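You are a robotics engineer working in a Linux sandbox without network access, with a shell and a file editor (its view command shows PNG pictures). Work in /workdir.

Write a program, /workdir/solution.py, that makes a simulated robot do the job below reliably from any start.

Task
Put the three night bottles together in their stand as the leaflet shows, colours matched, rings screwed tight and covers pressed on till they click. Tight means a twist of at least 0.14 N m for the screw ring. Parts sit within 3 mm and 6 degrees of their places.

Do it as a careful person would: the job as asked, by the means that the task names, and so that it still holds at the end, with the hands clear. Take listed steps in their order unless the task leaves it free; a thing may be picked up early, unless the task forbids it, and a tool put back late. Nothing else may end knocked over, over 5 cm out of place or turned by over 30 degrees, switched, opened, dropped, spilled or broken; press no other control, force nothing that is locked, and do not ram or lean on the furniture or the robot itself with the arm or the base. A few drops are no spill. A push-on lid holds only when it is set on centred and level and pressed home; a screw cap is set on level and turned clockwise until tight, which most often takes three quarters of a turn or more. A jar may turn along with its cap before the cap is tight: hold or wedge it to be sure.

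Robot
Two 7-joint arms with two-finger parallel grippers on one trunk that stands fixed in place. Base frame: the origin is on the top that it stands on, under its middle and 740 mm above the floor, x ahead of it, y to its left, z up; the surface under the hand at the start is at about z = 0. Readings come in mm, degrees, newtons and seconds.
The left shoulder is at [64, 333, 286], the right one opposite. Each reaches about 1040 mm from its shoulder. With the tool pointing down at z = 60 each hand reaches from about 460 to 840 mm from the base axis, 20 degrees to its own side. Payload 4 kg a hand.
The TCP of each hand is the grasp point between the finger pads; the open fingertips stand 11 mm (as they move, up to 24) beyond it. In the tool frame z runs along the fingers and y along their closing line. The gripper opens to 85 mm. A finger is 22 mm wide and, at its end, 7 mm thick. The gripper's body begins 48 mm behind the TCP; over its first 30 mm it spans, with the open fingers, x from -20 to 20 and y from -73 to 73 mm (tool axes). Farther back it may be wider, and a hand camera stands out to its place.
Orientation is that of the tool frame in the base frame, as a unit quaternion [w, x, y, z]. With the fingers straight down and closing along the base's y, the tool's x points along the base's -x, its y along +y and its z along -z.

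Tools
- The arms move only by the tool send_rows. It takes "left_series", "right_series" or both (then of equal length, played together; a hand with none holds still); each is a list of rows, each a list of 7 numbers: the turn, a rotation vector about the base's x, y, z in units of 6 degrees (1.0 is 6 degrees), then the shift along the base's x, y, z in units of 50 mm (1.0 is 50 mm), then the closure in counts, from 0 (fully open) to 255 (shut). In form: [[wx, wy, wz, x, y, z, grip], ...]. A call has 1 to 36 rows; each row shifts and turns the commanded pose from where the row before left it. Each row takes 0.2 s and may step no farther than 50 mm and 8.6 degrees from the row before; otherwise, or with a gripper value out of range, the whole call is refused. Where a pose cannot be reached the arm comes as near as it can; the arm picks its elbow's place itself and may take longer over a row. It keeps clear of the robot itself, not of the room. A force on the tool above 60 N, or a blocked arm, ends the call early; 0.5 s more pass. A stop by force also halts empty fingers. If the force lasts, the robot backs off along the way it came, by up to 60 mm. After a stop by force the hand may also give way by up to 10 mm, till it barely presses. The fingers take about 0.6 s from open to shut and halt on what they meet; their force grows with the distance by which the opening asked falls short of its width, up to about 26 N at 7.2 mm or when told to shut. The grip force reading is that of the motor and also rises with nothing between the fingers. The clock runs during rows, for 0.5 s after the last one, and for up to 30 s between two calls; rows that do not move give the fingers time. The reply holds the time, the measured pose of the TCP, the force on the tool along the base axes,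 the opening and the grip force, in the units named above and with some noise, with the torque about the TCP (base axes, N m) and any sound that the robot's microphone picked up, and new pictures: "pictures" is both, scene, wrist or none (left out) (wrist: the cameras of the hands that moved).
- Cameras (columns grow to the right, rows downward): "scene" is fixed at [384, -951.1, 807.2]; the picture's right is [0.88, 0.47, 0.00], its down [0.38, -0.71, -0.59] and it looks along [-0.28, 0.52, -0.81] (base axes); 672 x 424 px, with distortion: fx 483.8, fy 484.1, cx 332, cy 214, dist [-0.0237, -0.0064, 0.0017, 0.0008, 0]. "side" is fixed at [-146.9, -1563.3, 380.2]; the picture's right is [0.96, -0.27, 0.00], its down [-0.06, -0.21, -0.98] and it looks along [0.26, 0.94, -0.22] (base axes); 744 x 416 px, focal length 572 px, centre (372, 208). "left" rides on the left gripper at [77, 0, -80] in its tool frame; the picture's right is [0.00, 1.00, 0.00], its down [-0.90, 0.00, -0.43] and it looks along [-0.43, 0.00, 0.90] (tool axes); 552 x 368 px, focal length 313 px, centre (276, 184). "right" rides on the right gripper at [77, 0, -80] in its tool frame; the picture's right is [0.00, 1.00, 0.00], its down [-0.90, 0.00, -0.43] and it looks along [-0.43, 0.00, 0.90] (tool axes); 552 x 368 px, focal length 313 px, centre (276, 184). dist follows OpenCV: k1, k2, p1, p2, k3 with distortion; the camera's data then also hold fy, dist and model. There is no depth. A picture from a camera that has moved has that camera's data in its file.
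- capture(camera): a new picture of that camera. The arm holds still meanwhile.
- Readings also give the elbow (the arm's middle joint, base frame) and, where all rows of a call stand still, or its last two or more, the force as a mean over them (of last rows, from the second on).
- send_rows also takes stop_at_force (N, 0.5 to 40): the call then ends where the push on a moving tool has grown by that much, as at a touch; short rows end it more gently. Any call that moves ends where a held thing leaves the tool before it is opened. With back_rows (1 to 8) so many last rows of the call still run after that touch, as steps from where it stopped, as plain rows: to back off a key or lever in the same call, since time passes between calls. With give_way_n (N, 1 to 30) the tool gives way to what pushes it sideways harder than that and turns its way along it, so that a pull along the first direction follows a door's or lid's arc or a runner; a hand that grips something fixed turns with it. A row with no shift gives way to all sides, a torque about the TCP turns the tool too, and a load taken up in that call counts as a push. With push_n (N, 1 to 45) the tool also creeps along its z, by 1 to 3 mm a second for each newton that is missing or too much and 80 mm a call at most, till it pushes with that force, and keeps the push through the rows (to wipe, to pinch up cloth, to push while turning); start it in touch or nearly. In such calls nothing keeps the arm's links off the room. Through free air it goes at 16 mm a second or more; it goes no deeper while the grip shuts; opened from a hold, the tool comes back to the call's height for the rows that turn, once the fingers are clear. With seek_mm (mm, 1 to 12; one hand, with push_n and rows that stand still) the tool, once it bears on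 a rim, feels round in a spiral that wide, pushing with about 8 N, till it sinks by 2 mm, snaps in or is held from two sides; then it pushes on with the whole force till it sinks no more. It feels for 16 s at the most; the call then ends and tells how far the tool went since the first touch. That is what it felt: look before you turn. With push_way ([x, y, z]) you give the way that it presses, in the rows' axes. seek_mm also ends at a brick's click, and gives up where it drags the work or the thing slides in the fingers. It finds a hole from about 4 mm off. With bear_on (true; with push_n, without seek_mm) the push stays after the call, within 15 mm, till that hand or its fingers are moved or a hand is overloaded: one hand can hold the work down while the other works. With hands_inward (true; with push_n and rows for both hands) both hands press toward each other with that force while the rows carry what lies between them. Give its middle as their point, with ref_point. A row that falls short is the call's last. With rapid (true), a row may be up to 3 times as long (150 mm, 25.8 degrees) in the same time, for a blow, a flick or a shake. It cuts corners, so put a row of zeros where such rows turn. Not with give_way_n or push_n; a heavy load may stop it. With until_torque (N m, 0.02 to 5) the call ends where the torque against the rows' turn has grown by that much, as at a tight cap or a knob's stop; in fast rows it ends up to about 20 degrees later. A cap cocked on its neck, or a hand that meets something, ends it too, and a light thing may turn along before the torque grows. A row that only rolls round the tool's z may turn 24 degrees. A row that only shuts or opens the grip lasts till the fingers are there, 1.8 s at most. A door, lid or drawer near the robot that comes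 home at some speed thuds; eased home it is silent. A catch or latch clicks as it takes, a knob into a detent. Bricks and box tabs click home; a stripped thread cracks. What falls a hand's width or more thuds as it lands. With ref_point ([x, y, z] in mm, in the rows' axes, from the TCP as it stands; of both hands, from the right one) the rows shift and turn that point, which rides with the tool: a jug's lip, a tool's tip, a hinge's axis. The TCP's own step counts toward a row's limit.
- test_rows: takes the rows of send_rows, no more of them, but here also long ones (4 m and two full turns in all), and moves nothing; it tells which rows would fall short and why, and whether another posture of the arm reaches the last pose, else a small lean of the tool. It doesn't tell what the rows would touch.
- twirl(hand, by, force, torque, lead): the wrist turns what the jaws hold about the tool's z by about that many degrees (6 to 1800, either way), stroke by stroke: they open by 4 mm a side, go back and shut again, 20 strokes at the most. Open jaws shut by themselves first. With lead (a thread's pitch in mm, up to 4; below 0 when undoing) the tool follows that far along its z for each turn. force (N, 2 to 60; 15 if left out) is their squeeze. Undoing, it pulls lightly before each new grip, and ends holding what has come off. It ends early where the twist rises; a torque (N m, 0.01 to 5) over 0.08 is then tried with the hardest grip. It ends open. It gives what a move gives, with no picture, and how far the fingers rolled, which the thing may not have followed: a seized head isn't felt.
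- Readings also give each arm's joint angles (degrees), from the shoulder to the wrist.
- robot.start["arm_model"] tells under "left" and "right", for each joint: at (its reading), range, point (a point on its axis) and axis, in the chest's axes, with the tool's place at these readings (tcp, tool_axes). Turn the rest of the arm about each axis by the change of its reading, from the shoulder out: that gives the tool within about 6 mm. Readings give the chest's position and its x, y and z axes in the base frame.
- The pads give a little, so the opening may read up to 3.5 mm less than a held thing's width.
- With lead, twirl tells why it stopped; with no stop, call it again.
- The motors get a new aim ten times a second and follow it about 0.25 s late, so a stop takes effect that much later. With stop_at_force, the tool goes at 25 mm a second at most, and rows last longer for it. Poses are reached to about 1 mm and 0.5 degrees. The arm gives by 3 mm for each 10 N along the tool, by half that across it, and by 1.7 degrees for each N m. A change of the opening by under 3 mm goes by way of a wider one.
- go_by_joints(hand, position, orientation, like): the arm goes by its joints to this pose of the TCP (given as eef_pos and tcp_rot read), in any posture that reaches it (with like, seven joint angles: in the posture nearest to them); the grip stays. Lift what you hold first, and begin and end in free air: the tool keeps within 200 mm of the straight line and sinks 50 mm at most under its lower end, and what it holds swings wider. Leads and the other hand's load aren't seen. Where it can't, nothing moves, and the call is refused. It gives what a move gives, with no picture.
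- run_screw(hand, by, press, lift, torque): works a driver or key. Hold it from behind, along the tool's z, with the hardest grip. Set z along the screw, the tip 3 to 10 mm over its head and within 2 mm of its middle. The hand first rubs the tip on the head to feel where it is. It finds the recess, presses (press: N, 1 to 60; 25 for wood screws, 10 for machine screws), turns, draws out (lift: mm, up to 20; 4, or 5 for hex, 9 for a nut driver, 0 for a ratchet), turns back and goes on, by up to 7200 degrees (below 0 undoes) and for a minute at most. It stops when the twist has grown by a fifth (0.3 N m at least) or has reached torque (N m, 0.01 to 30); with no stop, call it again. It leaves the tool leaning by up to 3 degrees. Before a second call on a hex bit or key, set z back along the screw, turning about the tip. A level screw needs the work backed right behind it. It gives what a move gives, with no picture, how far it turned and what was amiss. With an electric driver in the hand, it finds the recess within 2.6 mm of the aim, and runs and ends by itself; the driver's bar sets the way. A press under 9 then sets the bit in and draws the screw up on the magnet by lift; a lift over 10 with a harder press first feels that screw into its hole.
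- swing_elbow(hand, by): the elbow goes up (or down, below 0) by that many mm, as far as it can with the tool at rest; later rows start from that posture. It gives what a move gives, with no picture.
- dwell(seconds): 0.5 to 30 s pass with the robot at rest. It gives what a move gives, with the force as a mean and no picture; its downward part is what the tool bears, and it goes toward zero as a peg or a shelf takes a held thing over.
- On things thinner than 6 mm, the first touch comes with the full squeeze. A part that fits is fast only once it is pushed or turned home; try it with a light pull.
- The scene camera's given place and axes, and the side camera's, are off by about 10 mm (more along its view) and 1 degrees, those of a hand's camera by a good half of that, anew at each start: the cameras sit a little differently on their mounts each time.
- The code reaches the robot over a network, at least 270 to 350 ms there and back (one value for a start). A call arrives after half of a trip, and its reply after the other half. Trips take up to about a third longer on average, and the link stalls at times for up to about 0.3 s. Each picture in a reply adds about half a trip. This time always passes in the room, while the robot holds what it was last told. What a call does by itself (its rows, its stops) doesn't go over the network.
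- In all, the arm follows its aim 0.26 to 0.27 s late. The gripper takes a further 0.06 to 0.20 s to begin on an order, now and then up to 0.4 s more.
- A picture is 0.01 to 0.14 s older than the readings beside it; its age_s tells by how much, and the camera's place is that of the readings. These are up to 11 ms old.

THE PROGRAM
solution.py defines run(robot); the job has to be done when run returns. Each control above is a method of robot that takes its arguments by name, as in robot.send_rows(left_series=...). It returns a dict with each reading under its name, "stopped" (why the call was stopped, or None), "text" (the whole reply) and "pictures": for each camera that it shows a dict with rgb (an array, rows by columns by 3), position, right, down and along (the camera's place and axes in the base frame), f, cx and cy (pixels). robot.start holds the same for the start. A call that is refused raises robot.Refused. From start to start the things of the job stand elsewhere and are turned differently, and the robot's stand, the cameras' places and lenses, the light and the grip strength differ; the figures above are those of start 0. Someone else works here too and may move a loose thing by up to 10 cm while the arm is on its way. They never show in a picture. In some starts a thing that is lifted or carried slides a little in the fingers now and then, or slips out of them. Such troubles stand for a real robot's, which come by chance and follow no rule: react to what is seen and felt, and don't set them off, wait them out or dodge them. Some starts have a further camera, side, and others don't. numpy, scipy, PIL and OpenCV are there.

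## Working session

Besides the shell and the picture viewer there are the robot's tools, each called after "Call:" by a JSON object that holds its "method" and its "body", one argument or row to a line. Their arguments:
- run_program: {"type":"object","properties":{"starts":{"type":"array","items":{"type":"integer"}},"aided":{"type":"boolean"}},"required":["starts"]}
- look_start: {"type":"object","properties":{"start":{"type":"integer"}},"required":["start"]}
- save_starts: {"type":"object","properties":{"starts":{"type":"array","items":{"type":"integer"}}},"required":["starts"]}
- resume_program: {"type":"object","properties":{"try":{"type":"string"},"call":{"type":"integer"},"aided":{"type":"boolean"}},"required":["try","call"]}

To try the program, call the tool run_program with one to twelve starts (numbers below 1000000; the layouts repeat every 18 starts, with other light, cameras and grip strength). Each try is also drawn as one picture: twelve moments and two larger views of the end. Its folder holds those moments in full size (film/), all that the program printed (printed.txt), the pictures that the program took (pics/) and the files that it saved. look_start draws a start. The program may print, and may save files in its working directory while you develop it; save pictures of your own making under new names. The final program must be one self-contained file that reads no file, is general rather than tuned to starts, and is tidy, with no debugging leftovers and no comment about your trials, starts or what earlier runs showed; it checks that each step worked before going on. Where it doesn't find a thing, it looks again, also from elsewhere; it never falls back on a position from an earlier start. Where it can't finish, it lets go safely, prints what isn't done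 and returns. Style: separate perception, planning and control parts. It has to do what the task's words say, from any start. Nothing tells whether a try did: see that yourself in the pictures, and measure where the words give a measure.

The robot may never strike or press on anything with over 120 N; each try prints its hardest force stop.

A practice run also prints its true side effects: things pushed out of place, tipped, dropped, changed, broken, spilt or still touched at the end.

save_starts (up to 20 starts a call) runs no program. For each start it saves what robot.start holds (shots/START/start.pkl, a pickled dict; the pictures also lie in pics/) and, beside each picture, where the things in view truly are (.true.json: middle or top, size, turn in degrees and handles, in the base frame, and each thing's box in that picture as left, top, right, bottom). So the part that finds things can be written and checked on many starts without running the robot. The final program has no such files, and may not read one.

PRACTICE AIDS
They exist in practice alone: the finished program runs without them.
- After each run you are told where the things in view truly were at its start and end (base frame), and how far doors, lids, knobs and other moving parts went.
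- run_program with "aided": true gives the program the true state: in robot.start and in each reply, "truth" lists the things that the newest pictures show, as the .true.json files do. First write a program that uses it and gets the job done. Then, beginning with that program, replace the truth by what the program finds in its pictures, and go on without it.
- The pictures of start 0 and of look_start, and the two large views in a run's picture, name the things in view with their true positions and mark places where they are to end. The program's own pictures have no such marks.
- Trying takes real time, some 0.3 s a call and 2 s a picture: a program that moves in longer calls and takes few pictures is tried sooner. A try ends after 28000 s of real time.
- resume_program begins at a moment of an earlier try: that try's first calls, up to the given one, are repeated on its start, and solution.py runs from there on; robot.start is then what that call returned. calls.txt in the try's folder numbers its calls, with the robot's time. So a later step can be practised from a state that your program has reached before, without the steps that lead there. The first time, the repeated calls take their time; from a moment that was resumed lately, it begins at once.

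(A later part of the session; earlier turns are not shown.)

```bash
cd /workdir && wc -l src/*.py && cat src/f_job.py
```

```text
  118 src/a_base.py
  147 src/b_parts.py
  355 src/c_see.py
  162 src/c_tfind.py
  153 src/c_ubench.py
  373 src/d_plan.py
  117 src/e_control.py
  533 src/f_job.py
 1958 total


# ======================================================================================
# The job
# ======================================================================================

SURVEY_X, SURVEY_Z = 300.0, 330.0
CLOSE_HOVER = {BOTTLE: 38.0, VENT: 88.0, TEAT: 24.0, RING: 24.0, COVER: 26.0}  # height of the last look
GUIDE = {VENT: BOTTLE, TEAT: VENT, RING: BOTTLE, COVER: RING}  # the part that shows where each one goes
SCREW_TORQUE = 0.35  # N m; 0.14 is the least that counts as tight
SETTLES = {BOTTLE: 2.2, VENT: 2.2, TEAT: 8.0, RING: 2.2, COVER: 7.2}  # how far short of its place a part may stop
LIFT = 13.0  # a bottle that is lifted by this much is still in its well
SETBACKS = 10  # after so many a bottle is given up


def survey_pose(y, lean=8.0, azimuth=0.0, x=SURVEY_X):
    return Pose(np.array([x, y, SURVEY_Z]), tool_axes(azimuth, lean))


class Job:
    def __init__(self, robot):
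        self.arms = [Arm(robot, side) for side in ("left", "right")]  # the one that works comes first
        self.bench = None
        self.held, self.gripped = None, 0.0  # the part in the fingers, in the tool frame, and their opening on it
        self.seated = None  # the pose of the TCP at which the held part is in its place
        self.unsure = False  # whether things may have moved since the last survey
        self.goal, self.failed = self.arm.pose, []  # where the hand was sent last, and such poses as led to trouble
        self.setbacks, self.undone = Counter(), {}

    @property
    def arm(self):
        return self.arms[0]

    def planner(self, but=()):
        kinematics = [arm.kinematics for arm in self.arms]
        return Planner(kinematics[0], surroundings(self.bench, kinematics, self.arms[1].q, but), self.failed)

    def run(self):
        try:
            self.set_up()
            while self.unfinished():
                self.advance(self.unfinished()[0])
            self.inspect()
        except Trouble as trouble:
            print(f"Not done: {trouble}.")
        self.withdraw()
        for colour, reason in self.undone.items():
            print(f"Not done: the {colour} bottle, as {reason}.")

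    def unfinished(self):
        """The colours of the bottles that still need work: the one least far along first, but one that has had
        many setbacks last, since work on the others clears the counter."""
        colours = sorted(self.bench.stand.colours, key=lambda c: (self.setbacks[c] > SETBACKS / 2, self.bench.progress(c)))
        return [colour for colour in colours if self.bench.progress(colour) < len(STEPS) and colour not in self.undone]

    # ---- getting about ----

    def travel(self, goal, opening=None):
        """Go up, over everything and down to a pose, and there set the opening."""
        arm, self.goal, step = self.arm, goal, 28.0 if self.held else 48.0
        way = self.planner().route(arm.aim, goal, arm.width, self.held and self.held.skin)
        if way is None:
            raise OutOfReach("there is no free way for the arm")
        if max(abs(arm.aim.lean), abs(goal.lean)) > 32:
            for first in range(0, len(way) - 1, 3):
                arm.move(*way[:-1][first:first + 3], step=step)
                arm.raise_elbow()
            way = [goal]
        arm.reach(*way, arm.opening if opening is None else opening, step=step)
        arm.raise_elbow()
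        if not self.held and np.abs(arm.q - arm.kinematics.joints(goal)[0]).max() > 50 and goal.p[2] > 250:
            arm.swing(goal)

    def look_from(self, poses):
        """Views from those of the poses that the hand can get to."""
        views = []
        for pose in poses:
            if self.planner().room(pose, self.arm.width) > 10:
                with suppress(OutOfReach):
                    self.travel(pose)
                    views.append(self.arm.look())
        return views

    def withdraw(self):
        """Put down what is held and take the hand up, clear of everything."""
        for step in (self.empty_hand, lambda: self.travel(survey_pose(self.arm.kinematics.shoulder[1]))):
            try:
                step()
            except Trouble as trouble:
                print(f"While withdrawing: {trouble}.")

    # ---- finding things ----

    def set_up(self):
        for arm in self.arms:
            x, y, z = arm.pose.p
            arm.move(Pose(np.array([min(x, SURVEY_X + 30), y, max(z, SURVEY_Z - 20)]), arm.pose.R), OPEN)
        for arm in self.arms:
            arm.swing(survey_pose(arm.kinematics.shoulder[1]))
        middle = self.spot_stand().middle
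        self.arms.sort(key=lambda arm: gap(arm.kinematics.shoulder, middle))
        aside = 1.7 * self.arms[1].kinematics.shoulder[1]
        self.arms[1].swing(survey_pose(aside, azimuth=self.arms[1].kinematics.outward([SURVEY_X, aside])))
        for distance in (270, 230, 310):
            views = self.look_from([survey_pose(middle[1])])
            stand = find_stand(views)
            if stand is not None:
                views += self.look_from(self.planner().viewpoints(stand.middle, distance, 3))
                if len(views) > 2 and calibrate(stand, views):
                    self.bench = Bench(stand, [arm.kinematics.shoulder for arm in self.arms])
                    return self.survey()
        raise Trouble("the stand can't be seen well enough to work by")

    def spot_stand(self):
        """Where the stand is, roughly, by the camera of either hand."""
        for offset, lean in ((0, 8), (-180, 8), (180, 8), (0, -12)):
            for _ in self.arms:
                self.arms.reverse()
                y = self.arm.kinematics.shoulder[1]
                stand = find_stand(self.look_from([survey_pose(y + np.sign(y) * offset, lean)]))
                if stand is not None:
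                    return stand
        raise Trouble("the stand is nowhere to be seen")

    def survey(self, suspect=None):
        """Look over the whole work place and find every part that isn't in its place yet.

        After a setback, `suspect` is the colour of the bottle that was being worked on.
        """
        bench = self.bench
        y = bench.stand.middle[1] + 35 * ((self.setbacks[suspect] + 1) % 3 - 1) * (self.setbacks[suspect] > 1)
        plan = [(-300, -12), (-300, 8), (0, 8), (0, -12), (300, -12), (300, 8)]
        if self.arm.pose.p[1] > y:
            plan.reverse()
        views = self.look_from([survey_pose(y + offset, lean) for offset, lean in plan])
        if suspect is None:
            bench.leaflet = leaflet_edge(views, bench.stand.middle[0] + 60)
        else:
            bench.find_stand(views)
        bench.take_stock(views)
        self.hunt(views, suspect)
        if self.missing():
            views += self.look_from([survey_pose(y + offset, lean, azimuth, x) for offset, lean, azimuth, x in (
                (-420, 15, -80, 130), (-450, 8, -40, 260), (-150, 20, -45, 260), (-150, -25, 0, 330),
                (150, -25, 0, 330), (150, 20, 45, 260), (450, 8, 40, 260), (380, 15, 70, 180))])
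            bench.take_stock(views)
            self.hunt(views, suspect)
        self.unsure = False

    def missing(self):
        """The parts that are not accounted for, less those of bottles that have been given up."""
        return [(shape, colour) for shape, colour in self.bench.unaccounted() if colour not in self.undone]

    def hunt(self, views, suspect):
        """Find parts that are on a bottle or not upright: roughly in these views, then from close by."""
        bench = self.bench
        for colour in sorted(self.unfinished(), key=lambda colour: colour != suspect):
            if colour == suspect or bench.lacks(colour):
                self.review(colour)
        for kind in self.missing():
            tried, finds = [], [(0.55, None)]
            for guess in fallen_parts(*kind, views, bench.known(), bench.within_reach):
                if len(tried) < 3 and finds[-1][0] < 0.65 and all(gap(guess.middle, place) > 50 for place in tried):
                    tried.append(guess.middle)
                    finds.append(self.close_in(guess))
            part = max(finds, key=lambda find: find[0])[1]
            if part is not None:
                bench.loose.append(part)

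    def close_in(self, guess):
        """Look at a guessed part from several sides; gives the credit of the best fit there, and that fit."""
        bench, views = self.bench, self.look_from(self.planner().viewpoints(guess.middle, 260, 3))

        def near(points):
            return (np.linalg.norm(points - guess.middle, axis=1) < 110) & bench.within_reach(points)

        sure, part = pin_down(fallen_parts(*guess.kind, views, bench.known(), near)[:6], views, bench.known())
        return (sure, part) if part is not None and near(part.middle[None])[0] else (0.0, None)

    def review(self, colour):
        """Look at a bottle from several sides: its next part may have got onto it, or its last one be awry."""
        bench, stack = self.bench, self.bench.stacks[colour]
        views = self.look_from(self.planner().viewpoints(at_height(bench.stand.well(colour), 110), 230, 3))
        if len(views) < 2:
            return
        lacking = bench.lacks(colour)
        seen = bench.sighting(bench.next_part(colour), views) if lacking else None
        if seen is None and stack and stack[-1] not in bench.fast:
            seen = bench.sighting(stack[-1], views)
            if lacking if seen is None else seen.sits_on(stack[-1].pose.p):
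                return
            stack.pop()
        if seen is not None:
            bench.loose.append(seen)

    def examine(self, part, views):
        """Measure a loose part afresh in views from above it; tells if it is still about where it was."""
        bench, heights = self.bench, self.bench.heights(part)
        if part.tilt < 3:
            loose, tight = Freedom((9, 9, 0), heights=heights), Freedom((2, 2, 1.5), heights=heights)
        else:
            loose, tight = (Freedom((k, k, k), (k, k, 0), part.pose.R, heights) for k in (5, 2))
        found = part.at(track(part, views[-1:], loose)[0])
        seen = [view for view in views if support(found, [view], heights) > 0.25]
        if views[-1] not in seen:
            return False
        refine([found], seen, [tight])
        on_stand = bench.on_stand(part.middle)
        sure = support(found, seen, heights) if on_stand else credit(found, seen, bench.known(but=part), heights)
        if heights == ALL_HEIGHTS and not on_stand:
            other_sure, other = pin_down([found], seen, bench.known(but=part))
            if other_sure > sure + 0.06:
                sure, found = other_sure, other
        if sure > 0.45:
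            part.pose = found.pose
        return sure > 0.45

    def measure_held(self):
        """Look at how the held part sits in the fingers now; gives the view and the part in the base frame."""
        view = self.arm.look()
        part = self.held.at(view.tool.outer(self.held.pose))
        heights = (PLACED_LEVEL[VENT] + VENT_DISC, np.inf) if part.shape is VENT and self.bench.on_stand(part.middle) \
            else ALL_HEIGHTS
        part.pose, sure = follow(part, [view], Freedom((1, 1.5, 1), (0.5, 1, 0.5), view.tool.R, heights),
                                 Freedom((9, 1.5, 9), (1, 14, 1), view.tool.R, heights))
        if sure < 0.3:
            raise Trouble(f"the {part} doesn't show in the fingers as it should")
        self.held, view.held = part.at(view.tool.inner(part.pose)), part
        return view, part

    def measure_goal(self, view, shape, colour):
        """Where the foot of a part is to go, or None if a view that should confirm that place doesn't."""
        bench = self.bench
        if not 10 < view.tool.lean < 42:
            return bench.foot_for(shape, colour)
        if shape is BOTTLE:
            pose, sure = track(bench.stand, [view], Freedom((4, 4, 0), (0, 0, 1.5)))
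            if sure < 0.35:
                return None
            bench.move_stand(pose)
            return bench.foot_for(shape, colour)
        guide = bench.stacks[colour][STEPS.index(GUIDE[shape])]
        pose, sure = track(guide, [view], Freedom((4, 4, 0), heights=bench.heights(guide)))
        if sure < 0.3:
            return None
        for part in bench.stacks[colour]:
            part.pose = standing(at_height(pose.p, part.pose.p[2]))
        return bench.foot_for(shape, colour)

    # ---- handling parts ----

    def advance(self, colour):
        """Make one try at the next step of a bottle, after clearing up what went wrong before."""
        bench, stack = self.bench, self.bench.stacks[colour]
        try:
            if self.unsure or self.held:
                self.empty_hand(colour)
            if self.unsure:
                self.survey(colour)
            if bench.progress(colour) < len(stack):
                return self.fasten(stack[-1])
            if bench.settle(colour) or self.fit(colour):
                return
            reason = "it has to be taken up afresh"
        except Trouble as trouble:
            reason, self.unsure = str(trouble), True
            self.failed.append(self.goal)
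        shape = STEPS[bench.progress(colour)]
        print(f"Setback with the {shape.name} for the {colour} well: {reason}.")
        self.setbacks[colour] += 1
        if self.setbacks[colour] == SETBACKS:
            self.undone[colour] = f"its {shape.name} could not be fitted: {reason}"

    def fit(self, colour):
        """Take a bottle's next part to its place; tells if it sits there, as it may first have to be turned over."""
        wanted = self.bench.next_part(colour)
        part, grasp = self.choose(wanted)
        foot = wanted.pose.p
        grasp = self.look_closely(part, grasp, foot)
        self.pick(part, grasp)
        if self.lift_free(colour):
            if not grasp.direct:
                return False
            foot = self.place(colour, grasp.seat)
        return self.release(colour, foot, grasp.seat)

    def choose(self, wanted):
        """The loose part to take next and the way to take it; one that is out of order comes first."""
        parts = [part for part in self.bench.loose if part.kind == wanted.kind]
        parts.sort(key=lambda part: (part.tilt < 3 and not self.bench.on_stand(part.middle),
                                     gap(part.middle, self.arm.kinematics.shoulder)))
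        for part in parts:
            grasp = self.plan_grasp(part, wanted.pose.p)
            if grasp is not None:
                return part, grasp
        raise Trouble("the fingers can't get at it" if parts else "it is nowhere to be seen")

    def near(self, point):
        """The parts in their places that stand under a point."""
        return [part for part in self.bench.placed if gap(part.middle, point) < 15 and part.shape is not BOTTLE]

    def plan_grasp(self, part, foot):
        """The best grasp with room to spare, else one with less and less; or None."""
        planner = self.planner([part, *self.near(part.middle), *self.near(foot)])
        return next(filter(None, (planner.grasp(part, foot, squeeze=squeeze) for squeeze in (0.0, 3.0, 6.0))), None)

    def look_closely(self, part, grasp, foot):
        """Bring the open fingers near a part and measure it; gives the grasp, fitted to where the part is."""
        arm = self.arm
        for _ in range(3):
            planned = copy(part)
            self.travel(grasp.back(55).raised(90), grasp.seat.opening)
            views = [arm.look()]
            arm.move(grasp.back(55))
            if not self.examine(part, views + [arm.look()]):
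                raise Trouble("it is no longer where it was")
            if np.linalg.norm(part.middle - planned.middle) < 4 and angle_between(part.axis, planned.axis) < 8:
                return replace(grasp, pose=carried_to(grasp.pose, planned, part.pose.p, part.axis))
            grasp = self.plan_grasp(part, foot)
            if grasp is None:
                raise Trouble("the fingers can't get at it")
        raise Trouble("it doesn't keep still")

    def pick(self, part, grasp):
        """Close the fingers on a part."""
        arm = self.arm
        if arm.home_in(grasp.back(48), grasp.back(10), grasp.pose, force=5.0) \
                and np.linalg.norm(arm.pose.p - grasp.pose.p) > 3:
            arm.move(grasp.back(55))
            raise Trouble("the fingers met something on the way down")
        arm.move(SHUT)
        if abs(arm.width - grasp.seat.width) > 4:
            reason = f"the fingers closed to {arm.width:.0f} mm"
            arm.let_go(grasp.seat.opening, grasp.back(55))
            raise Trouble(reason)
        self.held, self.gripped = part.at(arm.pose.inner(part.pose)), arm.width
        self.held.pose.p[1] -= self.held.pose.to_base([0, 0, grasp.seat.centre(part.shape)])[1]
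        self.bench.loose.remove(part)

    def lift_free(self, colour):
        """Lift the held part a little and tell if it has come free. A ring or a cover that has caught on
        its bottle takes the bottle along; both are then set down again."""
        arm, before, stack = self.arm, self.arm.pose, self.bench.stacks[colour]
        arm.move(arm.aim.lifted_to(before.p[2] + LIFT), step=8.0)
        if self.held.shape not in (RING, COVER) or gap(before.to_base(self.held.pose.p), stack[0].pose.p) > 10:
            return True
        view = self.measure_held()[0]
        fits = [track(stack[0].at(stack[0].pose.raised(dz)), [view],
                      Freedom((2, 2, 2), heights=np.add(self.bench.heights(stack[0]), dz)), 1) for dz in (0, LIFT)]
        if max(fits, key=lambda fit: fit[1])[0].p[2] < stack[0].pose.p[2] + LIFT / 2:
            return True
        arm.touch(before.raised(-2))
        arm.press(8.0, 1.0)
        return False

    def holding(self):
        """Tells if the part is still in the fingers. Over the stand they may have closed on another one."""
        arm = self.arm
        if self.held is None or arm.width < 4:
            return False
        return abs(arm.width - self.gripped) < 4 or not self.bench.on_stand(arm.pose.p)

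    def empty_hand(self, colour=None):
        """Set what is in the fingers down on a bare spot, upright if that can be done."""
        arm, bench = self.arm, self.bench
        if not self.holding():
            self.held, self.unsure = None, True
            return arm.move(max(arm.width + 12 * (arm.opening == SHUT), 40.0))
        planner, foot = self.planner(), bench.foot_for(self.held.shape, colour or bench.stand.colours[0])
        worth = 3 * np.minimum(planner.obstacles.distances(bench.bare_spots + 30 * UP), 130)
        worth += 1000 - np.linalg.norm(bench.bare_spots - arm.pose.p, axis=1)
        spots = bench.bare_spots[peaks(worth, bench.bare_spots, 70, 0, 7)]
        pose = self.planner(self.near(foot)).resting(arm.aim, self.held, arm.width + 12, spots, foot)
        if pose is None:
            raise Trouble(f"there is no room to set the {self.held} down")
        self.travel(pose.raised(130))
        arm.touch(pose.raised(-6), force=3.0)
        part, self.held = come_to_rest(self.held.at(pose.outer(self.held.pose)), 0.0), None
        arm.let_go(min(arm.width + 25, OPEN), Pose(arm.pose.p - 30 * pose.R[:, 2] + 30 * UP, pose.R))
        bench.loose.append(part)
        self.unsure |= part.tilt > 3

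    def place(self, colour, seat):
        """Bring the held part down into its place; gives where its foot is."""
        for _ in range(5):
            foot = self.hover(self.held.shape, colour, seat)
            if foot is not None and (self.lower(foot) or not self.lift_free(colour)):
                return foot
        raise Trouble("it doesn't go down into its place")

    def release(self, colour, foot, seat):
        """Let go of the held part in its place, a cover after pressing it on; tells if it is seen to sit right."""
        arm, bench = self.arm, self.bench
        clicked = self.held.shape is COVER and ("snap" in arm.heard or self.press_home(14.0))
        part, self.held = self.held.at(standing(foot)), None
        arm.let_go(seat.opening, arm.aim.lifted_to(arm.pose.p[2] + 55))
        self.confirm(part, colour, clicked)
        if not bench.settle(colour):
            return False
        if clicked:
            bench.fast.add(bench.stacks[colour][-1])
        return True

    def hover(self, shape, colour, seat):
        """Bring the held part close over its place, correcting by sight; gives that place, or None if it has moved."""
        arm, bench = self.arm, self.bench
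        foot, part = bench.foot_for(shape, colour), self.held.at(arm.aim.outer(self.held.pose))
        pose, merit = self.planner(self.near(foot)).placing(arm.aim, part, foot, seat.opening)
        if merit == -np.inf:
            raise Trouble("there is no room for the hand at its place")
        clear = max([foot[2] + shape.height] + [other.skin[:, 2].max() for other in bench.placed]) + 6 - foot[2]
        self.travel(pose.raised(clear))
        for height in (clear, CLOSE_HOVER[shape], CLOSE_HOVER[shape]):
            view, part = self.measure_held()
            foot = self.measure_goal(view, shape, colour)
            if foot is None:
                self.find_stand_again()
                return None
            self.seated = carried_to(view.tool, part, foot)
            if height < clear and gap(part.pose.p, foot) < 3 and part.tilt < 3:
                break
            if arm.touch(self.seated.raised(height), self.seated.raised(CLOSE_HOVER[shape])):
                return None
        return foot

    def find_stand_again(self):
        y = self.bench.stand.middle[1]
        if not self.bench.find_stand(self.look_from([survey_pose(y + offset) for offset in (-150, 150)])):
            raise Trouble("the stand doesn't show where it was")

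    def lower(self, foot):
        """Lower the held part till it touches; tells if it has come all the way down."""
        arm, shape, seated = self.arm, self.held.shape, self.seated
        arm.home_in(seated.raised(CLOSE_HOVER[shape] - 4), seated.raised(13), seated.raised(-2.5))
        if shape is RING and 2.2 < arm.pose.p[2] - seated.p[2] < 10.5:
            arm.wiggle(foot, 8.0)
        if arm.pose.p[2] - seated.p[2] < 2.2:
            return True
        part = self.measure_held()[1]
        return part.pose.p[2] - foot[2] < SETTLES[shape] and gap(part.pose.p, foot) < 2.5 and part.tilt < 4

    def confirm(self, part, colour, clicked):
        """Note how a part sits that has just been let go: at a glance if it sits right, else from several sides."""
        bench, heights = self.bench, self.bench.heights(part)
        usual, utmost = Freedom((2, 2, 0.5), heights=heights), Freedom((7, 7, 7), (12, 12, 0), heights=heights)
        pose, sure = follow(part, [self.arm.look()], usual, usual if clicked else utmost)
        if sure > 0.3 and part.at(pose).sits_on(part.pose.p):
            return bench.loose.append(part.at(pose))
        self.review(colour)
        if not any(other.kind == part.kind and gap(other.middle, part.middle) < 30 for other in bench.loose):
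            raise Trouble("it doesn't show in its place")

    # ---- fastening ----

    def fasten(self, part):
        """Screw a ring tight or press a cover on."""
        try:
            {RING: self.screw, COVER: self.click}[part.shape](part)
        except Trouble:
            self.arm.let_go(60.0, self.arm.pose.raised(55))
            raise
        self.bench.fast.add(part)

    def screw(self, ring):
        """Turn a ring stroke by stroke till it is tight. The push wedges the bottle in its well."""
        arm, seat = self.arm, SCREWING_SEAT
        run = self.planner([ring, *self.near(ring.middle)]).stroke(ring)
        if len(run) < 6:
            raise Trouble("there is no room to turn it")
        azimuths, turned = np.linspace(run[0], run[-1], int((run[0] - run[-1]) / 7.5) + 2), 0.0
        self.travel(grip_on(ring, seat, SLANT, run[0]).raised(55), seat.opening)
        while turned < 900:
            way = [grip_on(ring, seat, SLANT, azimuth) for azimuth in azimuths]
            arm.reach(way[0], step=12.0)
            arm.move(SHUT)
            if abs(arm.width - seat.width) > 8:
                raise Trouble(f"the fingers closed to {arm.width:.0f} mm on it")
            tight = arm.move(*way[1:], push_n=30.0, push_way=DOWN, until_torque=SCREW_TORQUE)
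            stroke = max(wrap(run[0] - arm.pose.azimuth), 0.0)
            turned += max(stroke, 60.0 * tight)
            level = max(ring.pose.p[2] - THREAD_PITCH * stroke / 360, TIGHT_RING_LEVEL)
            ring.pose = standing(at_height(ring.pose.p, level))
            back = [grip_on(ring, seat, SLANT, azimuth).raised(2) for azimuth in azimuths[::-1]
                    if wrap(azimuth - arm.pose.azimuth) > -2]
            if tight:
                arm.let_go(seat.opening, back[0].raised(55))
                if self.sunk_to(ring, TIGHT_RING_LEVEL):
                    return
                arm.move(*[pose.raised(55) for pose in back])
            else:
                arm.let_go(seat.opening, *back)
        raise Trouble("it doesn't come tight")

    def sunk_to(self, part, level):
        """Tells if a part in its place is seen to have come down to this level."""
        pose, sure = track(part, [self.arm.look()], Freedom((2, 2, 3)))
        if sure > 0.3:
            part.pose = standing(at_height(pose.p, part.pose.p[2]))
        return sure > 0.3 and pose.p[2] < level + 1.6

    def press_home(self, force):
        """Press down on a cover; tells if it clicked."""
        for newtons in (force, force + 8):
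            self.arm.press(newtons, 1.2)
            if "snap" in self.arm.heard:
                return True
        return False

    def click(self, cover):
        """Press on the middle of a cover's top with the shut fingers till it clicks."""
        arm, azimuth = self.arm, self.arm.kinematics.outward(cover.middle)
        pose = grip_on(cover, Seat(COVER.height, 0.0), 12.0, azimuth)
        pose = Pose(pose.p - 6 * heading(azimuth), pose.R)
        self.travel(pose.raised(30), SHUT)
        arm.touch(pose.raised(-4))
        clicked = "snap" in arm.heard or self.press_home(22.0)
        arm.let_go(60.0, grip_on(cover, SEATS[COVER][0], SLANT, azimuth).raised(60))
        if not clicked and not self.sunk_to(cover, PLACED_LEVEL[COVER] - 0.5):
            raise Trouble("it doesn't click")

    def inspect(self):
        """A last look at every finished bottle."""
        bench = self.bench
        if self.held:
            self.empty_hand()
        views = self.look_from(self.planner().viewpoints(at_height(bench.stand.middle, 110), 280, 2))
        for colour, stack in bench.stacks.items():
            if colour not in self.undone and track(stack[-1], views, Freedom((3, 3, 2)))[1] < 0.3:
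                self.undone[colour] = "its cover doesn't show in its place at the end"


def run(robot):
    Job(robot).run()
```

```bash
cd /workdir && cat src/d_plan.py
```

```text
# ======================================================================================
# Planning
# ======================================================================================

class Kinematics:
    """One arm, with its elbow kept in the upright plane through shoulder and wrist."""

    def __init__(self, start, side):
        model = start["arm_model"][side]
        chest = Pose(np.array(start["chest position"], float), np.array(start["chest axes"], float).T)
        points, axes = chest.to_base(model["point"]), np.array(model["axis"]) @ chest.R.T
        Q, t, straight = np.eye(3), np.zeros(3), []
        for point, axis, reading in zip(points, axes, model["at"]):
            point, axis = Q @ point + t, unit(Q @ axis)
            straight.append((point, axis))
            back = turn(-reading * axis)
            Q, t = back @ Q, back @ (t - point) + point
        heights = [point[2] for point, _ in straight]
        self.limits = np.array(model["range"], float)
        self.signs = np.array([np.sign(axis.sum()) for _, axis in straight])
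        self.shoulder = at_height(straight[0][0], heights[1])
        self.upper, self.fore = heights[3] - heights[1], heights[5] - heights[3]
        self.hand = (Q @ chest.to_base(model["tcp"]) + t)[2] - heights[5]
        self.rest = Q @ chest.R @ np.array(model["tool_axes"], float).T

    def joints(self, pose):
        """Joint angles for a pose of the TCP, and how far they are from their limits."""
        reach = pose.p - self.hand * pose.R[:, 2] - self.shoulder
        length = np.linalg.norm(reach)
        cosine = (length ** 2 - self.upper ** 2 - self.fore ** 2) / (2 * self.upper * self.fore)
        elbow = np.arccos(np.clip(cosine, -1.0, 1.0))
        shoulder = np.arccos(reach[2] / length) - np.arctan2(self.fore * np.sin(elbow),
                                                             self.upper + self.fore * np.cos(elbow))
        swing, shoulder, elbow = azimuth_of(reach), np.degrees(shoulder), np.degrees(elbow)
        W = (turn([0, 0, swing]) @ turn([0, shoulder + elbow, 0])).T @ pose.R @ self.rest.T
        roll, bend, spin = azimuth_of(W[:, 2]), angle_between(W[:, 2], UP), azimuth_of([-W[2, 0], W[2, 1]])
        q = self.signs * [swing, shoulder, 0.0, elbow, roll, bend, spin]
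        margin = np.minimum(q - self.limits[:, 0], self.limits[:, 1] - q)
        return q, float(min(margin.min(), elbow - 20, bend - 15, 110 - abs(roll)))

    def skeleton(self, q):
        """Shoulder, elbow, wrist and the pose of the TCP at joint angles q."""
        a = self.signs * q
        Q = turn([0, 0, a[0]]) @ turn([0, a[1], 0])
        elbow = self.shoulder + self.upper * Q[:, 2]
        Q = Q @ turn([0, 0, a[2]]) @ turn([0, a[3], 0])
        wrist = elbow + self.fore * Q[:, 2]
        Q = Q @ turn([0, 0, a[4]]) @ turn([0, a[5], 0]) @ turn([0, 0, a[6]])
        return self.shoulder, elbow, wrist, Pose(wrist + self.hand * Q[:, 2], Q @ self.rest)

    def outward(self, point):
        return azimuth_of(np.asarray(point)[:2] - self.shoulder[:2])


def finger_reach(width):
    """How far the fingertips stand beyond the TCP at an opening."""
    return float(np.interp(width, [0, 18, 35, 52, 68, 85], [24, 23.5, 22, 19.3, 15.4, 11]))


def hand_spheres(width):
    """The hand as spheres (x, y, z, radius) in the tool frame."""
    tip, half = finger_reach(width), width / 2
    finger = [(x, half + 3.5, tip - back, 4.5) for x in (-7, 7) for back in (4, 13, 22, 32)]
    finger += [(0, half + 9, tip - 28, 9), (0, half + 13, tip - 43, 15),
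               (0, 0.55 * half + 33, tip - 60, 16), (0, 46 + half / 4, -68, 17),
               (0, 22, -72, 28), (55, 24, -147, 25)]
    middle = [(0, 0, -108, 43), (0, 0, -150, 48), (0, 0, -200, 48), (0, 0, -250, 48), (0, 0, -305, 52),
              (81, 0, -93, 19), (56, 0, -100, 15), (-45, 0, -92, 20), (-45, 0, -108, 20)]
    return np.array(finger + [(x, -y, z, r) for x, y, z, r in finger] + middle, float)


def arm_spheres(kinematics, q, width):
    """The moving part of an arm, from above its shoulder to its fingers, as spheres."""
    shoulder, elbow, wrist, pose = kinematics.skeleton(q)
    hand = hand_spheres(width)
    hand[:, :3] = pose.to_base(hand[:, :3])
    links = np.vstack([np.linspace(elbow, wrist, 7), np.linspace(0.6 * shoulder + 0.4 * elbow, elbow, 6)])
    return np.vstack([hand, np.column_stack([links, np.full(len(links), 54.0)])])


class Obstacles:
    """Cylinders, boxes and spheres that the arm has to keep away from."""

    def __init__(self, spheres):
        self.cylinders, self.boxes, self.spheres = np.zeros((0, 8)), [], spheres
        self.highest = TRAY_LEVEL + BOTTLE.height  # of the parts

    def add_cylinder(self, foot, axis, radius, length):
        self.cylinders = np.vstack([self.cylinders, [*foot, *axis, radius, length]])

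    def add_part(self, part):
        self.highest = max(self.highest, part.skin[:, 2].max())
        for (r, z), (dr, dz) in zip(part.shape.section, part.shape.sides):
            if dz > 0.5:
                self.add_cylinder(part.pose.p + z * part.axis, part.axis, max(r, r + dr), dz)

    def add_box(self, middle, axes, size):
        self.boxes.append((Pose(np.asarray(middle, float), axes), np.array(size) / 2))

    def distances(self, points):
        """How far each point is from the nearest obstacle; below zero inside one."""
        offsets = points[:, None] - self.cylinders[:, :3]
        along = np.sum(offsets * self.cylinders[:, 3:6], axis=2)
        side = np.sqrt(np.maximum(np.sum(offsets ** 2, axis=2) - along ** 2, 0)) - self.cylinders[:, 6]
        outsides = [np.stack([side, np.maximum(-along, along - self.cylinders[:, 7])], axis=2),
                    np.stack([np.abs(pose.to_local(points)) - half for pose, half in self.boxes], axis=1)]
        found = [np.linalg.norm(np.maximum(d, 0), axis=2) + np.minimum(d.max(axis=2), 0) for d in outsides]
        found.append(np.linalg.norm(points[:, None] - self.spheres[:, :3], axis=2) - self.spheres[:, 3])
        return np.hstack(found).min(axis=1)


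@dataclass
class Seat:
    """A band of a part that the pads can hold: it begins `low` from the end that points away from the hand.
    That end is the foot, or with `reverse` the top."""
    low: float
    width: float
    reverse: bool = False
    slack: float = 12.0  # by which the fingers open wider than the band

    @property
    def opening(self):
        return self.width + self.slack

    def centre(self, shape):
        """The height on the part at which the pads bear."""
        return shape.height - self.low - 6 if self.reverse else self.low + 6


SEATS = {BOTTLE: (Seat(84.5, 37.5), Seat(70, 52, True)),
         VENT: (Seat(77.8, 20), Seat(38, 7.5, True)),
         TEAT: (Seat(3.2, 28.8), Seat(28, 36.5, True)),
         RING: (Seat(1.5, 48.8), Seat(3, 48.8, True)),
         COVER: (Seat(9, 48.5), Seat(22, 48.5, True))}
SCREWING_SEAT = Seat(12.5, 42.8)
SLANT = 25.0  # at this lean the hand's camera sees both what is held and where it goes
TIPS_BACK = {BOTTLE: 10, VENT: -1, TEAT: 32, RING: 45, COVER: 22}  # a part let go within this tilt ends upright
LYING_TILT = {BOTTLE: 90, VENT: 79, TEAT: 110, RING: 90, COVER: 93}
LYING = 20.0  # the cost of having to lay a part down, in mm of clearance
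AMPLE, TIGHT, BETWEEN_ARMS = 12.0, 1.5, 45.0  # clearances


def grip_on(part, seat, slant, roll):
    """The TCP's pose for a seat, with the tool at `slant` to the part's axis and its camera toward `roll`."""
    R, side = tool_axes(roll, slant), np.copysign(1.0, slant)
    inset = side * np.interp(abs(slant), [0, 25, 45, 90], [11, 2, 0, -6])
    p = seat.low * UP + inset * heading(roll) - R @ [11 * side, 0, finger_reach(seat.width)]
    frame = standing(2 * part.middle - part.pose.p, -part.axis) if seat.reverse else standing(part.pose.p, part.axis)
    return Pose(frame.to_base(p), frame.R @ R)


def carried_to(tool, part, foot, axis=UP):
    """The TCP's pose that brings a held part onto `foot` and along `axis` with the least turn."""
    pose = tool.turned(angle_between(part.axis, axis) * unit(np.cross(part.axis, axis)), part.pose.p)
    return Pose(pose.p + foot - part.pose.p, pose.R)


def stances(held, width):
    """The leans at which the hand can bring a part (given in the tool frame) down on the counter, as (cost, lean)
    with the cheapest first. From a cost of LYING on, the part doesn't end upright."""
    hand, options = hand_spheres(width), []
    for lean in range(-90, 91, 4):
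        R = tool_axes(0, lean)
        tilt = angle_between(R @ held.axis, UP)
        if (hand[:, :3] @ R[2] - hand[:, 3] - 10 * (hand[:, 3] > 10)).min() > (held.skin @ R[2]).min():
            cost = 0.15 * tilt if tilt < TIPS_BACK[held.shape] else LYING + 0.3 * abs(tilt - LYING_TILT[held.shape])
            options.append((cost + 0.04 * abs(lean), lean))
    return sorted(options)


def come_to_rest(part, level):
    """A part as it ends up once it has been let go on a flat surface."""
    tilt = 0.0 if part.tilt < TIPS_BACK[part.shape] else np.radians(LYING_TILT[part.shape])
    axis = np.cos(tilt) * UP + np.sin(tilt) * heading(azimuth_of(part.axis))
    part = part.at(standing(part.middle - part.shape.height / 2 * axis, axis))
    return part.at(part.pose.raised(level - part.skin[:, 2].min()))


@dataclass
class Grasp:
    """A way to take a part; `direct` tells whether it can go to its place without being set down."""
    seat: Seat
    pose: Pose
    retreat: np.ndarray
    direct: bool

    def back(self, distance):
        return Pose(self.pose.p + distance * self.retreat, self.pose.R)


class Planner:
    """Finds poses and ways for one arm among obstacles; it shuns poses like those that have `failed`."""

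    def __init__(self, kinematics, obstacles, failed=()):
        self.kinematics, self.obstacles, self.failed = kinematics, obstacles, failed

    def room(self, pose, width, floor=0.0, load=None):
        """The clearance of the arm and of its load (points in the tool frame); far below zero if it can't be there."""
        q, margin = self.kinematics.joints(pose)
        tips = pose.to_base([(x, y * (width / 2 + 7), finger_reach(width)) for x in (-11, 11) for y in (-1, 1)])
        if margin < 2 or tips[:, 2].min() < floor:
            return -99.0
        spheres = arm_spheres(self.kinematics, q, width)
        if load is not None:
            spheres = np.vstack([spheres, np.column_stack([pose.to_base(load), np.zeros(len(load))])])
        bulky = spheres[spheres[:, 3] > 10]
        return float(min((self.obstacles.distances(spheres[:, :3]) - spheres[:, 3]).min(),
                         (bulky[:, 2] - bulky[:, 3]).min() - 8))

    def merit(self, poses, width, floor=0.0, squeeze=0.0):
        """The clearance along some poses, up to what is ample, less a little for facing sideways.

        The first two poses, to which the hand feels its way, may be tighter by `squeeze`.
        """
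        room = AMPLE
        for i, pose in enumerate(poses):
            room = min(room, self.room(pose, width, floor) + squeeze * (i < 2))
            if room < TIGHT:
                return -np.inf
        sideways = abs(wrap(poses[0].azimuth - self.kinematics.outward(poses[0].p)))
        return room - 0.025 * sideways - 6 * sum(poses[0].resembles(other) for other in self.failed)

    def placing(self, tool, part, foot, width):
        """The best pose for putting a held part upright on `foot`, and its merit."""
        poses = [carried_to(tool, part, foot).turned([0, 0, spin], foot) for spin in range(0, 360, 6)]
        return max(((pose, self.merit([pose, pose.raised(115)], width)) for pose in poses), key=lambda pair: pair[1])

    def grasp(self, part, foot, dearest=np.inf, squeeze=0.0):
        """The best way to take a part that is to go on `foot`, at no more than a given cost; or None.

        With a `squeeze`, the fingers open less and go nearer to other things.
        """
        options, seats = [], [replace(seat, slack=seat.slack - squeeze) for seat in SEATS[part.shape]]
        for seat, size, side in product(seats, (25, 15, 35, 45, 55, 66, 78, 90), (1, -1)):
            slant = side * size
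            if not seat.reverse and (15 <= slant <= 35 or part.shape in (BOTTLE, VENT)):
                options.append((0.08 * abs(size - SLANT) + 2 * (side < 0), True, seat, slant))
            for cost, _ in stances(part.at(grip_on(part, seat, slant, 0).inner(part.pose)), seat.opening)[:1]:
                options.append((7 + cost, False, seat, slant))
        floor = min(part.skin[:, 2].min(), TRAY_LEVEL) + 0.5
        best, most = None, -np.inf
        for cost, direct, seat, slant in sorted(options, key=lambda option: option[0]):
            if most >= AMPLE - cost or cost > dearest:
                break
            if direct and self.placing(grip_on(part, seat, slant, 0), part, foot, seat.opening)[1] < 0:
                continue
            for roll in range(0, 360, 6):
                pose = grip_on(part, seat, slant, roll)
                lean = angle_between(-pose.R[:, 2], UP)
                if lean < 56 and abs(pose.R[2, 1]) < 0.45:
                    grasp = Grasp(seat, pose, UP if part.tilt < 3 else -pose.R[:, 2], direct)
                    way = [pose, grasp.back(25), grasp.back(55), pose.raised(45), grasp.back(55).raised(90)]
                    way += [grasp.back(55).raised(150)] * (part.tilt > 3)
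                    merit = self.merit(way, seat.opening, floor, squeeze) - cost
                    merit -= 0.04 * max(lean - SLANT, 0) + 5 * abs(pose.R[2, 1])
                    if merit > most:
                        best, most = grasp, merit
        return best

    def resting(self, start, held, width, spots, foot):
        """The best pose for setting down a part (given in the tool frame) that is to go on `foot` later, or None:
        so that it stands on one of the spots, else so that it lies there ready for a better grasp."""
        options, leans = [], stances(held, width)
        leans = [pair for pair in leans if pair[0] < LYING] + [pair for pair in leans if pair[0] >= LYING][:3]
        for (cost, lean), spot, azimuth in product(leans, spots, range(0, 360, 30)):
            R = tool_axes(azimuth, lean)
            pose = Pose(at_height(spot - R @ held.middle, -(held.skin @ R[2]).min()), R)
            options.append((self.merit([pose, pose.raised(130)], width, -1.0) - cost, pose))
        tried, reachable = [], []
        for merit, pose in sorted(options, key=lambda option: -option[0]):
            if merit == -np.inf or len(reachable) == 16:
                break
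            if not any(pose.resembles(other) for other in tried):
                tried.append(pose)
                if self.route(start, pose.raised(130), width, held.skin):
                    reachable.append(pose)
                    if self.grasp(come_to_rest(held.at(pose.outer(held.pose)), 0.0), foot, LYING):
                        return pose
        return reachable[0] if reachable else None

    def stroke(self, ring):
        """The widest run of azimuths, clockwise, through which the hand can turn a ring."""
        middle, runs = self.kinematics.outward(ring.pose.p), [[]]
        for azimuth in middle + np.arange(54, -55, -4):
            if self.room(grip_on(ring, SCREWING_SEAT, SLANT, azimuth), SCREWING_SEAT.opening) > 4:
                runs[-1].append(azimuth)
            else:
                runs.append([])
        return max(runs, key=len)

    def viewpoints(self, point, distance, count):
        """Poses from which the camera sees a point from directions that lie far apart."""
        options = []
        for offset, lean in product((0, 30, -30, 60, -60, 90, -90, 120, -120, 150, -150), (22, 10, -8, 36)):
            if (abs(offset) > 90 or lean > 22) and point[0] < SILL_X - 100:
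                continue
            R = tool_axes(self.kinematics.outward(point) + offset, lean)
            sight = R @ unit([-0.32, 0, 0.95])
            pose = Pose(point - distance * sight - R @ [77, 0, -80], R)
            if self.room(pose, 85, floor=120) > 20:
                options.append((sight, pose))
        chosen = options[:1]
        while len(chosen) < min(count, len(options)):
            chosen.append(max(options, key=lambda option: min(angle_between(option[0], sight) for sight, _ in chosen)))
        return sorted((pose for _, pose in chosen), key=lambda pose: self.kinematics.joints(pose)[0][6])

    def short_of_sill(self, pose):
        """A pose, drawn back as far as it takes to keep the hand and the wrist off the window sill."""
        hand = hand_spheres(85)
        x, _, z = pose.to_base(hand[:, :3]).T + hand[:, 3] + 25
        return Pose(pose.p - [np.max(x - SILL_X, where=z > SILL_Z, initial=0), 0, 0], pose.R)

    def crossing(self, a, b):
        """Poses between two others, along which the joints turn evenly."""
        ends = [self.kinematics.joints(pose)[0] for pose in (a, b)]
        count = int(max(np.abs(ends[1] - ends[0]).max() / 12, gap(a.p, b.p) / 50)) + 2
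        way = [self.kinematics.skeleton(q)[3] for q in np.linspace(*ends, count)]
        return [self.short_of_sill(pose.lifted_to(z)) for pose, z in zip(way, np.linspace(a.p[2], b.p[2], count))][1:-1]

    def route(self, start, goal, width, load=None):
        """Poses that lead from `start` to `goal` in one arch, or else in two by way of an easy pose; or None."""
        way = self.arch(start, goal, width, load)
        for end, share in product((goal, start), (1.0, 0.6)) if way is None else ():
            point = at_height(self.kinematics.shoulder + share * (end.p - self.kinematics.shoulder), 240)
            easy = Pose(point, tool_axes(self.kinematics.outward(point), 10))
            legs = [self.arch(start, easy, width, load), self.arch(easy, goal, width, load)]
            if all(legs):
                return legs[0] + legs[1]
        return way

    def arch(self, start, goal, width, load):
        """Poses that lead up from `start`, across above all parts, and down to `goal`; or None."""
        carried = load if load is not None else [[0, 0, finger_reach(width)]]
        best, most = None, np.clip(self.room(start, width), -30, 0) - 3
        for z in range(140, 400, 20):
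            a, b = (pose.lifted_to(max(z, pose.p[2])) for pose in (start, goal))
            way = [a, *self.crossing(a, b), b]
            room = min(pose.to_base(carried)[:, 2].min() for pose in way) - self.obstacles.highest
            if room > 0:
                room = min(room, *(self.room(pose, width, load=load) for pose in way[1:]))
                if room > most + 1:
                    best, most = [*way, goal], room
            if most > 14:
                break
        return best


def surroundings(bench, arms, idle_q, but=()):
    """What the first of two arms has to keep away from, leaving out some parts."""
    idle = np.vstack([arm_spheres(arms[1], idle_q, 85), [*arms[1].shoulder, 52]])
    obstacles = Obstacles(idle + [0, 0, 0, BETWEEN_ARMS])
    for arm in arms:
        obstacles.add_cylinder(at_height(arm.shoulder, 0), UP, 52, 345)
    obstacles.add_cylinder(TRUNK, UP, 50, 85)
    obstacles.add_cylinder((-80, 0, 0), UP, 80, 1000)
    obstacles.add_box((-20, 0, 52), np.eye(3), (180, 60, 105))
    obstacles.add_box((WALL_X + 500, 0, 0), np.eye(3), (1000, 5000, 5000))
    obstacles.add_box((SILL_X + 500, 0, SILL_Z + 500), np.eye(3), (1000, 5000, 1000))
    if bench is None:
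        return obstacles
    obstacles.add_box(at_height(bench.stand.middle, STAND_SIZE[2] / 2), bench.stand.pose.R, STAND_SIZE)
    if bench.rack is not None:
        obstacles.add_box(*bench.rack)
    if bench.leaflet is not None:
        a, b = bench.leaflet
        axes = turn([0, 0, azimuth_of(b - a)]) @ turn([28, 0, 0])
        obstacles.add_box((a + b) / 2 + axes @ [0, -45, 110], axes, (gap(a, b) + 30, 100, 290))
    for part in bench.placed + bench.loose:
        if part not in but:
            obstacles.add_part(part)
    return obstacles
```

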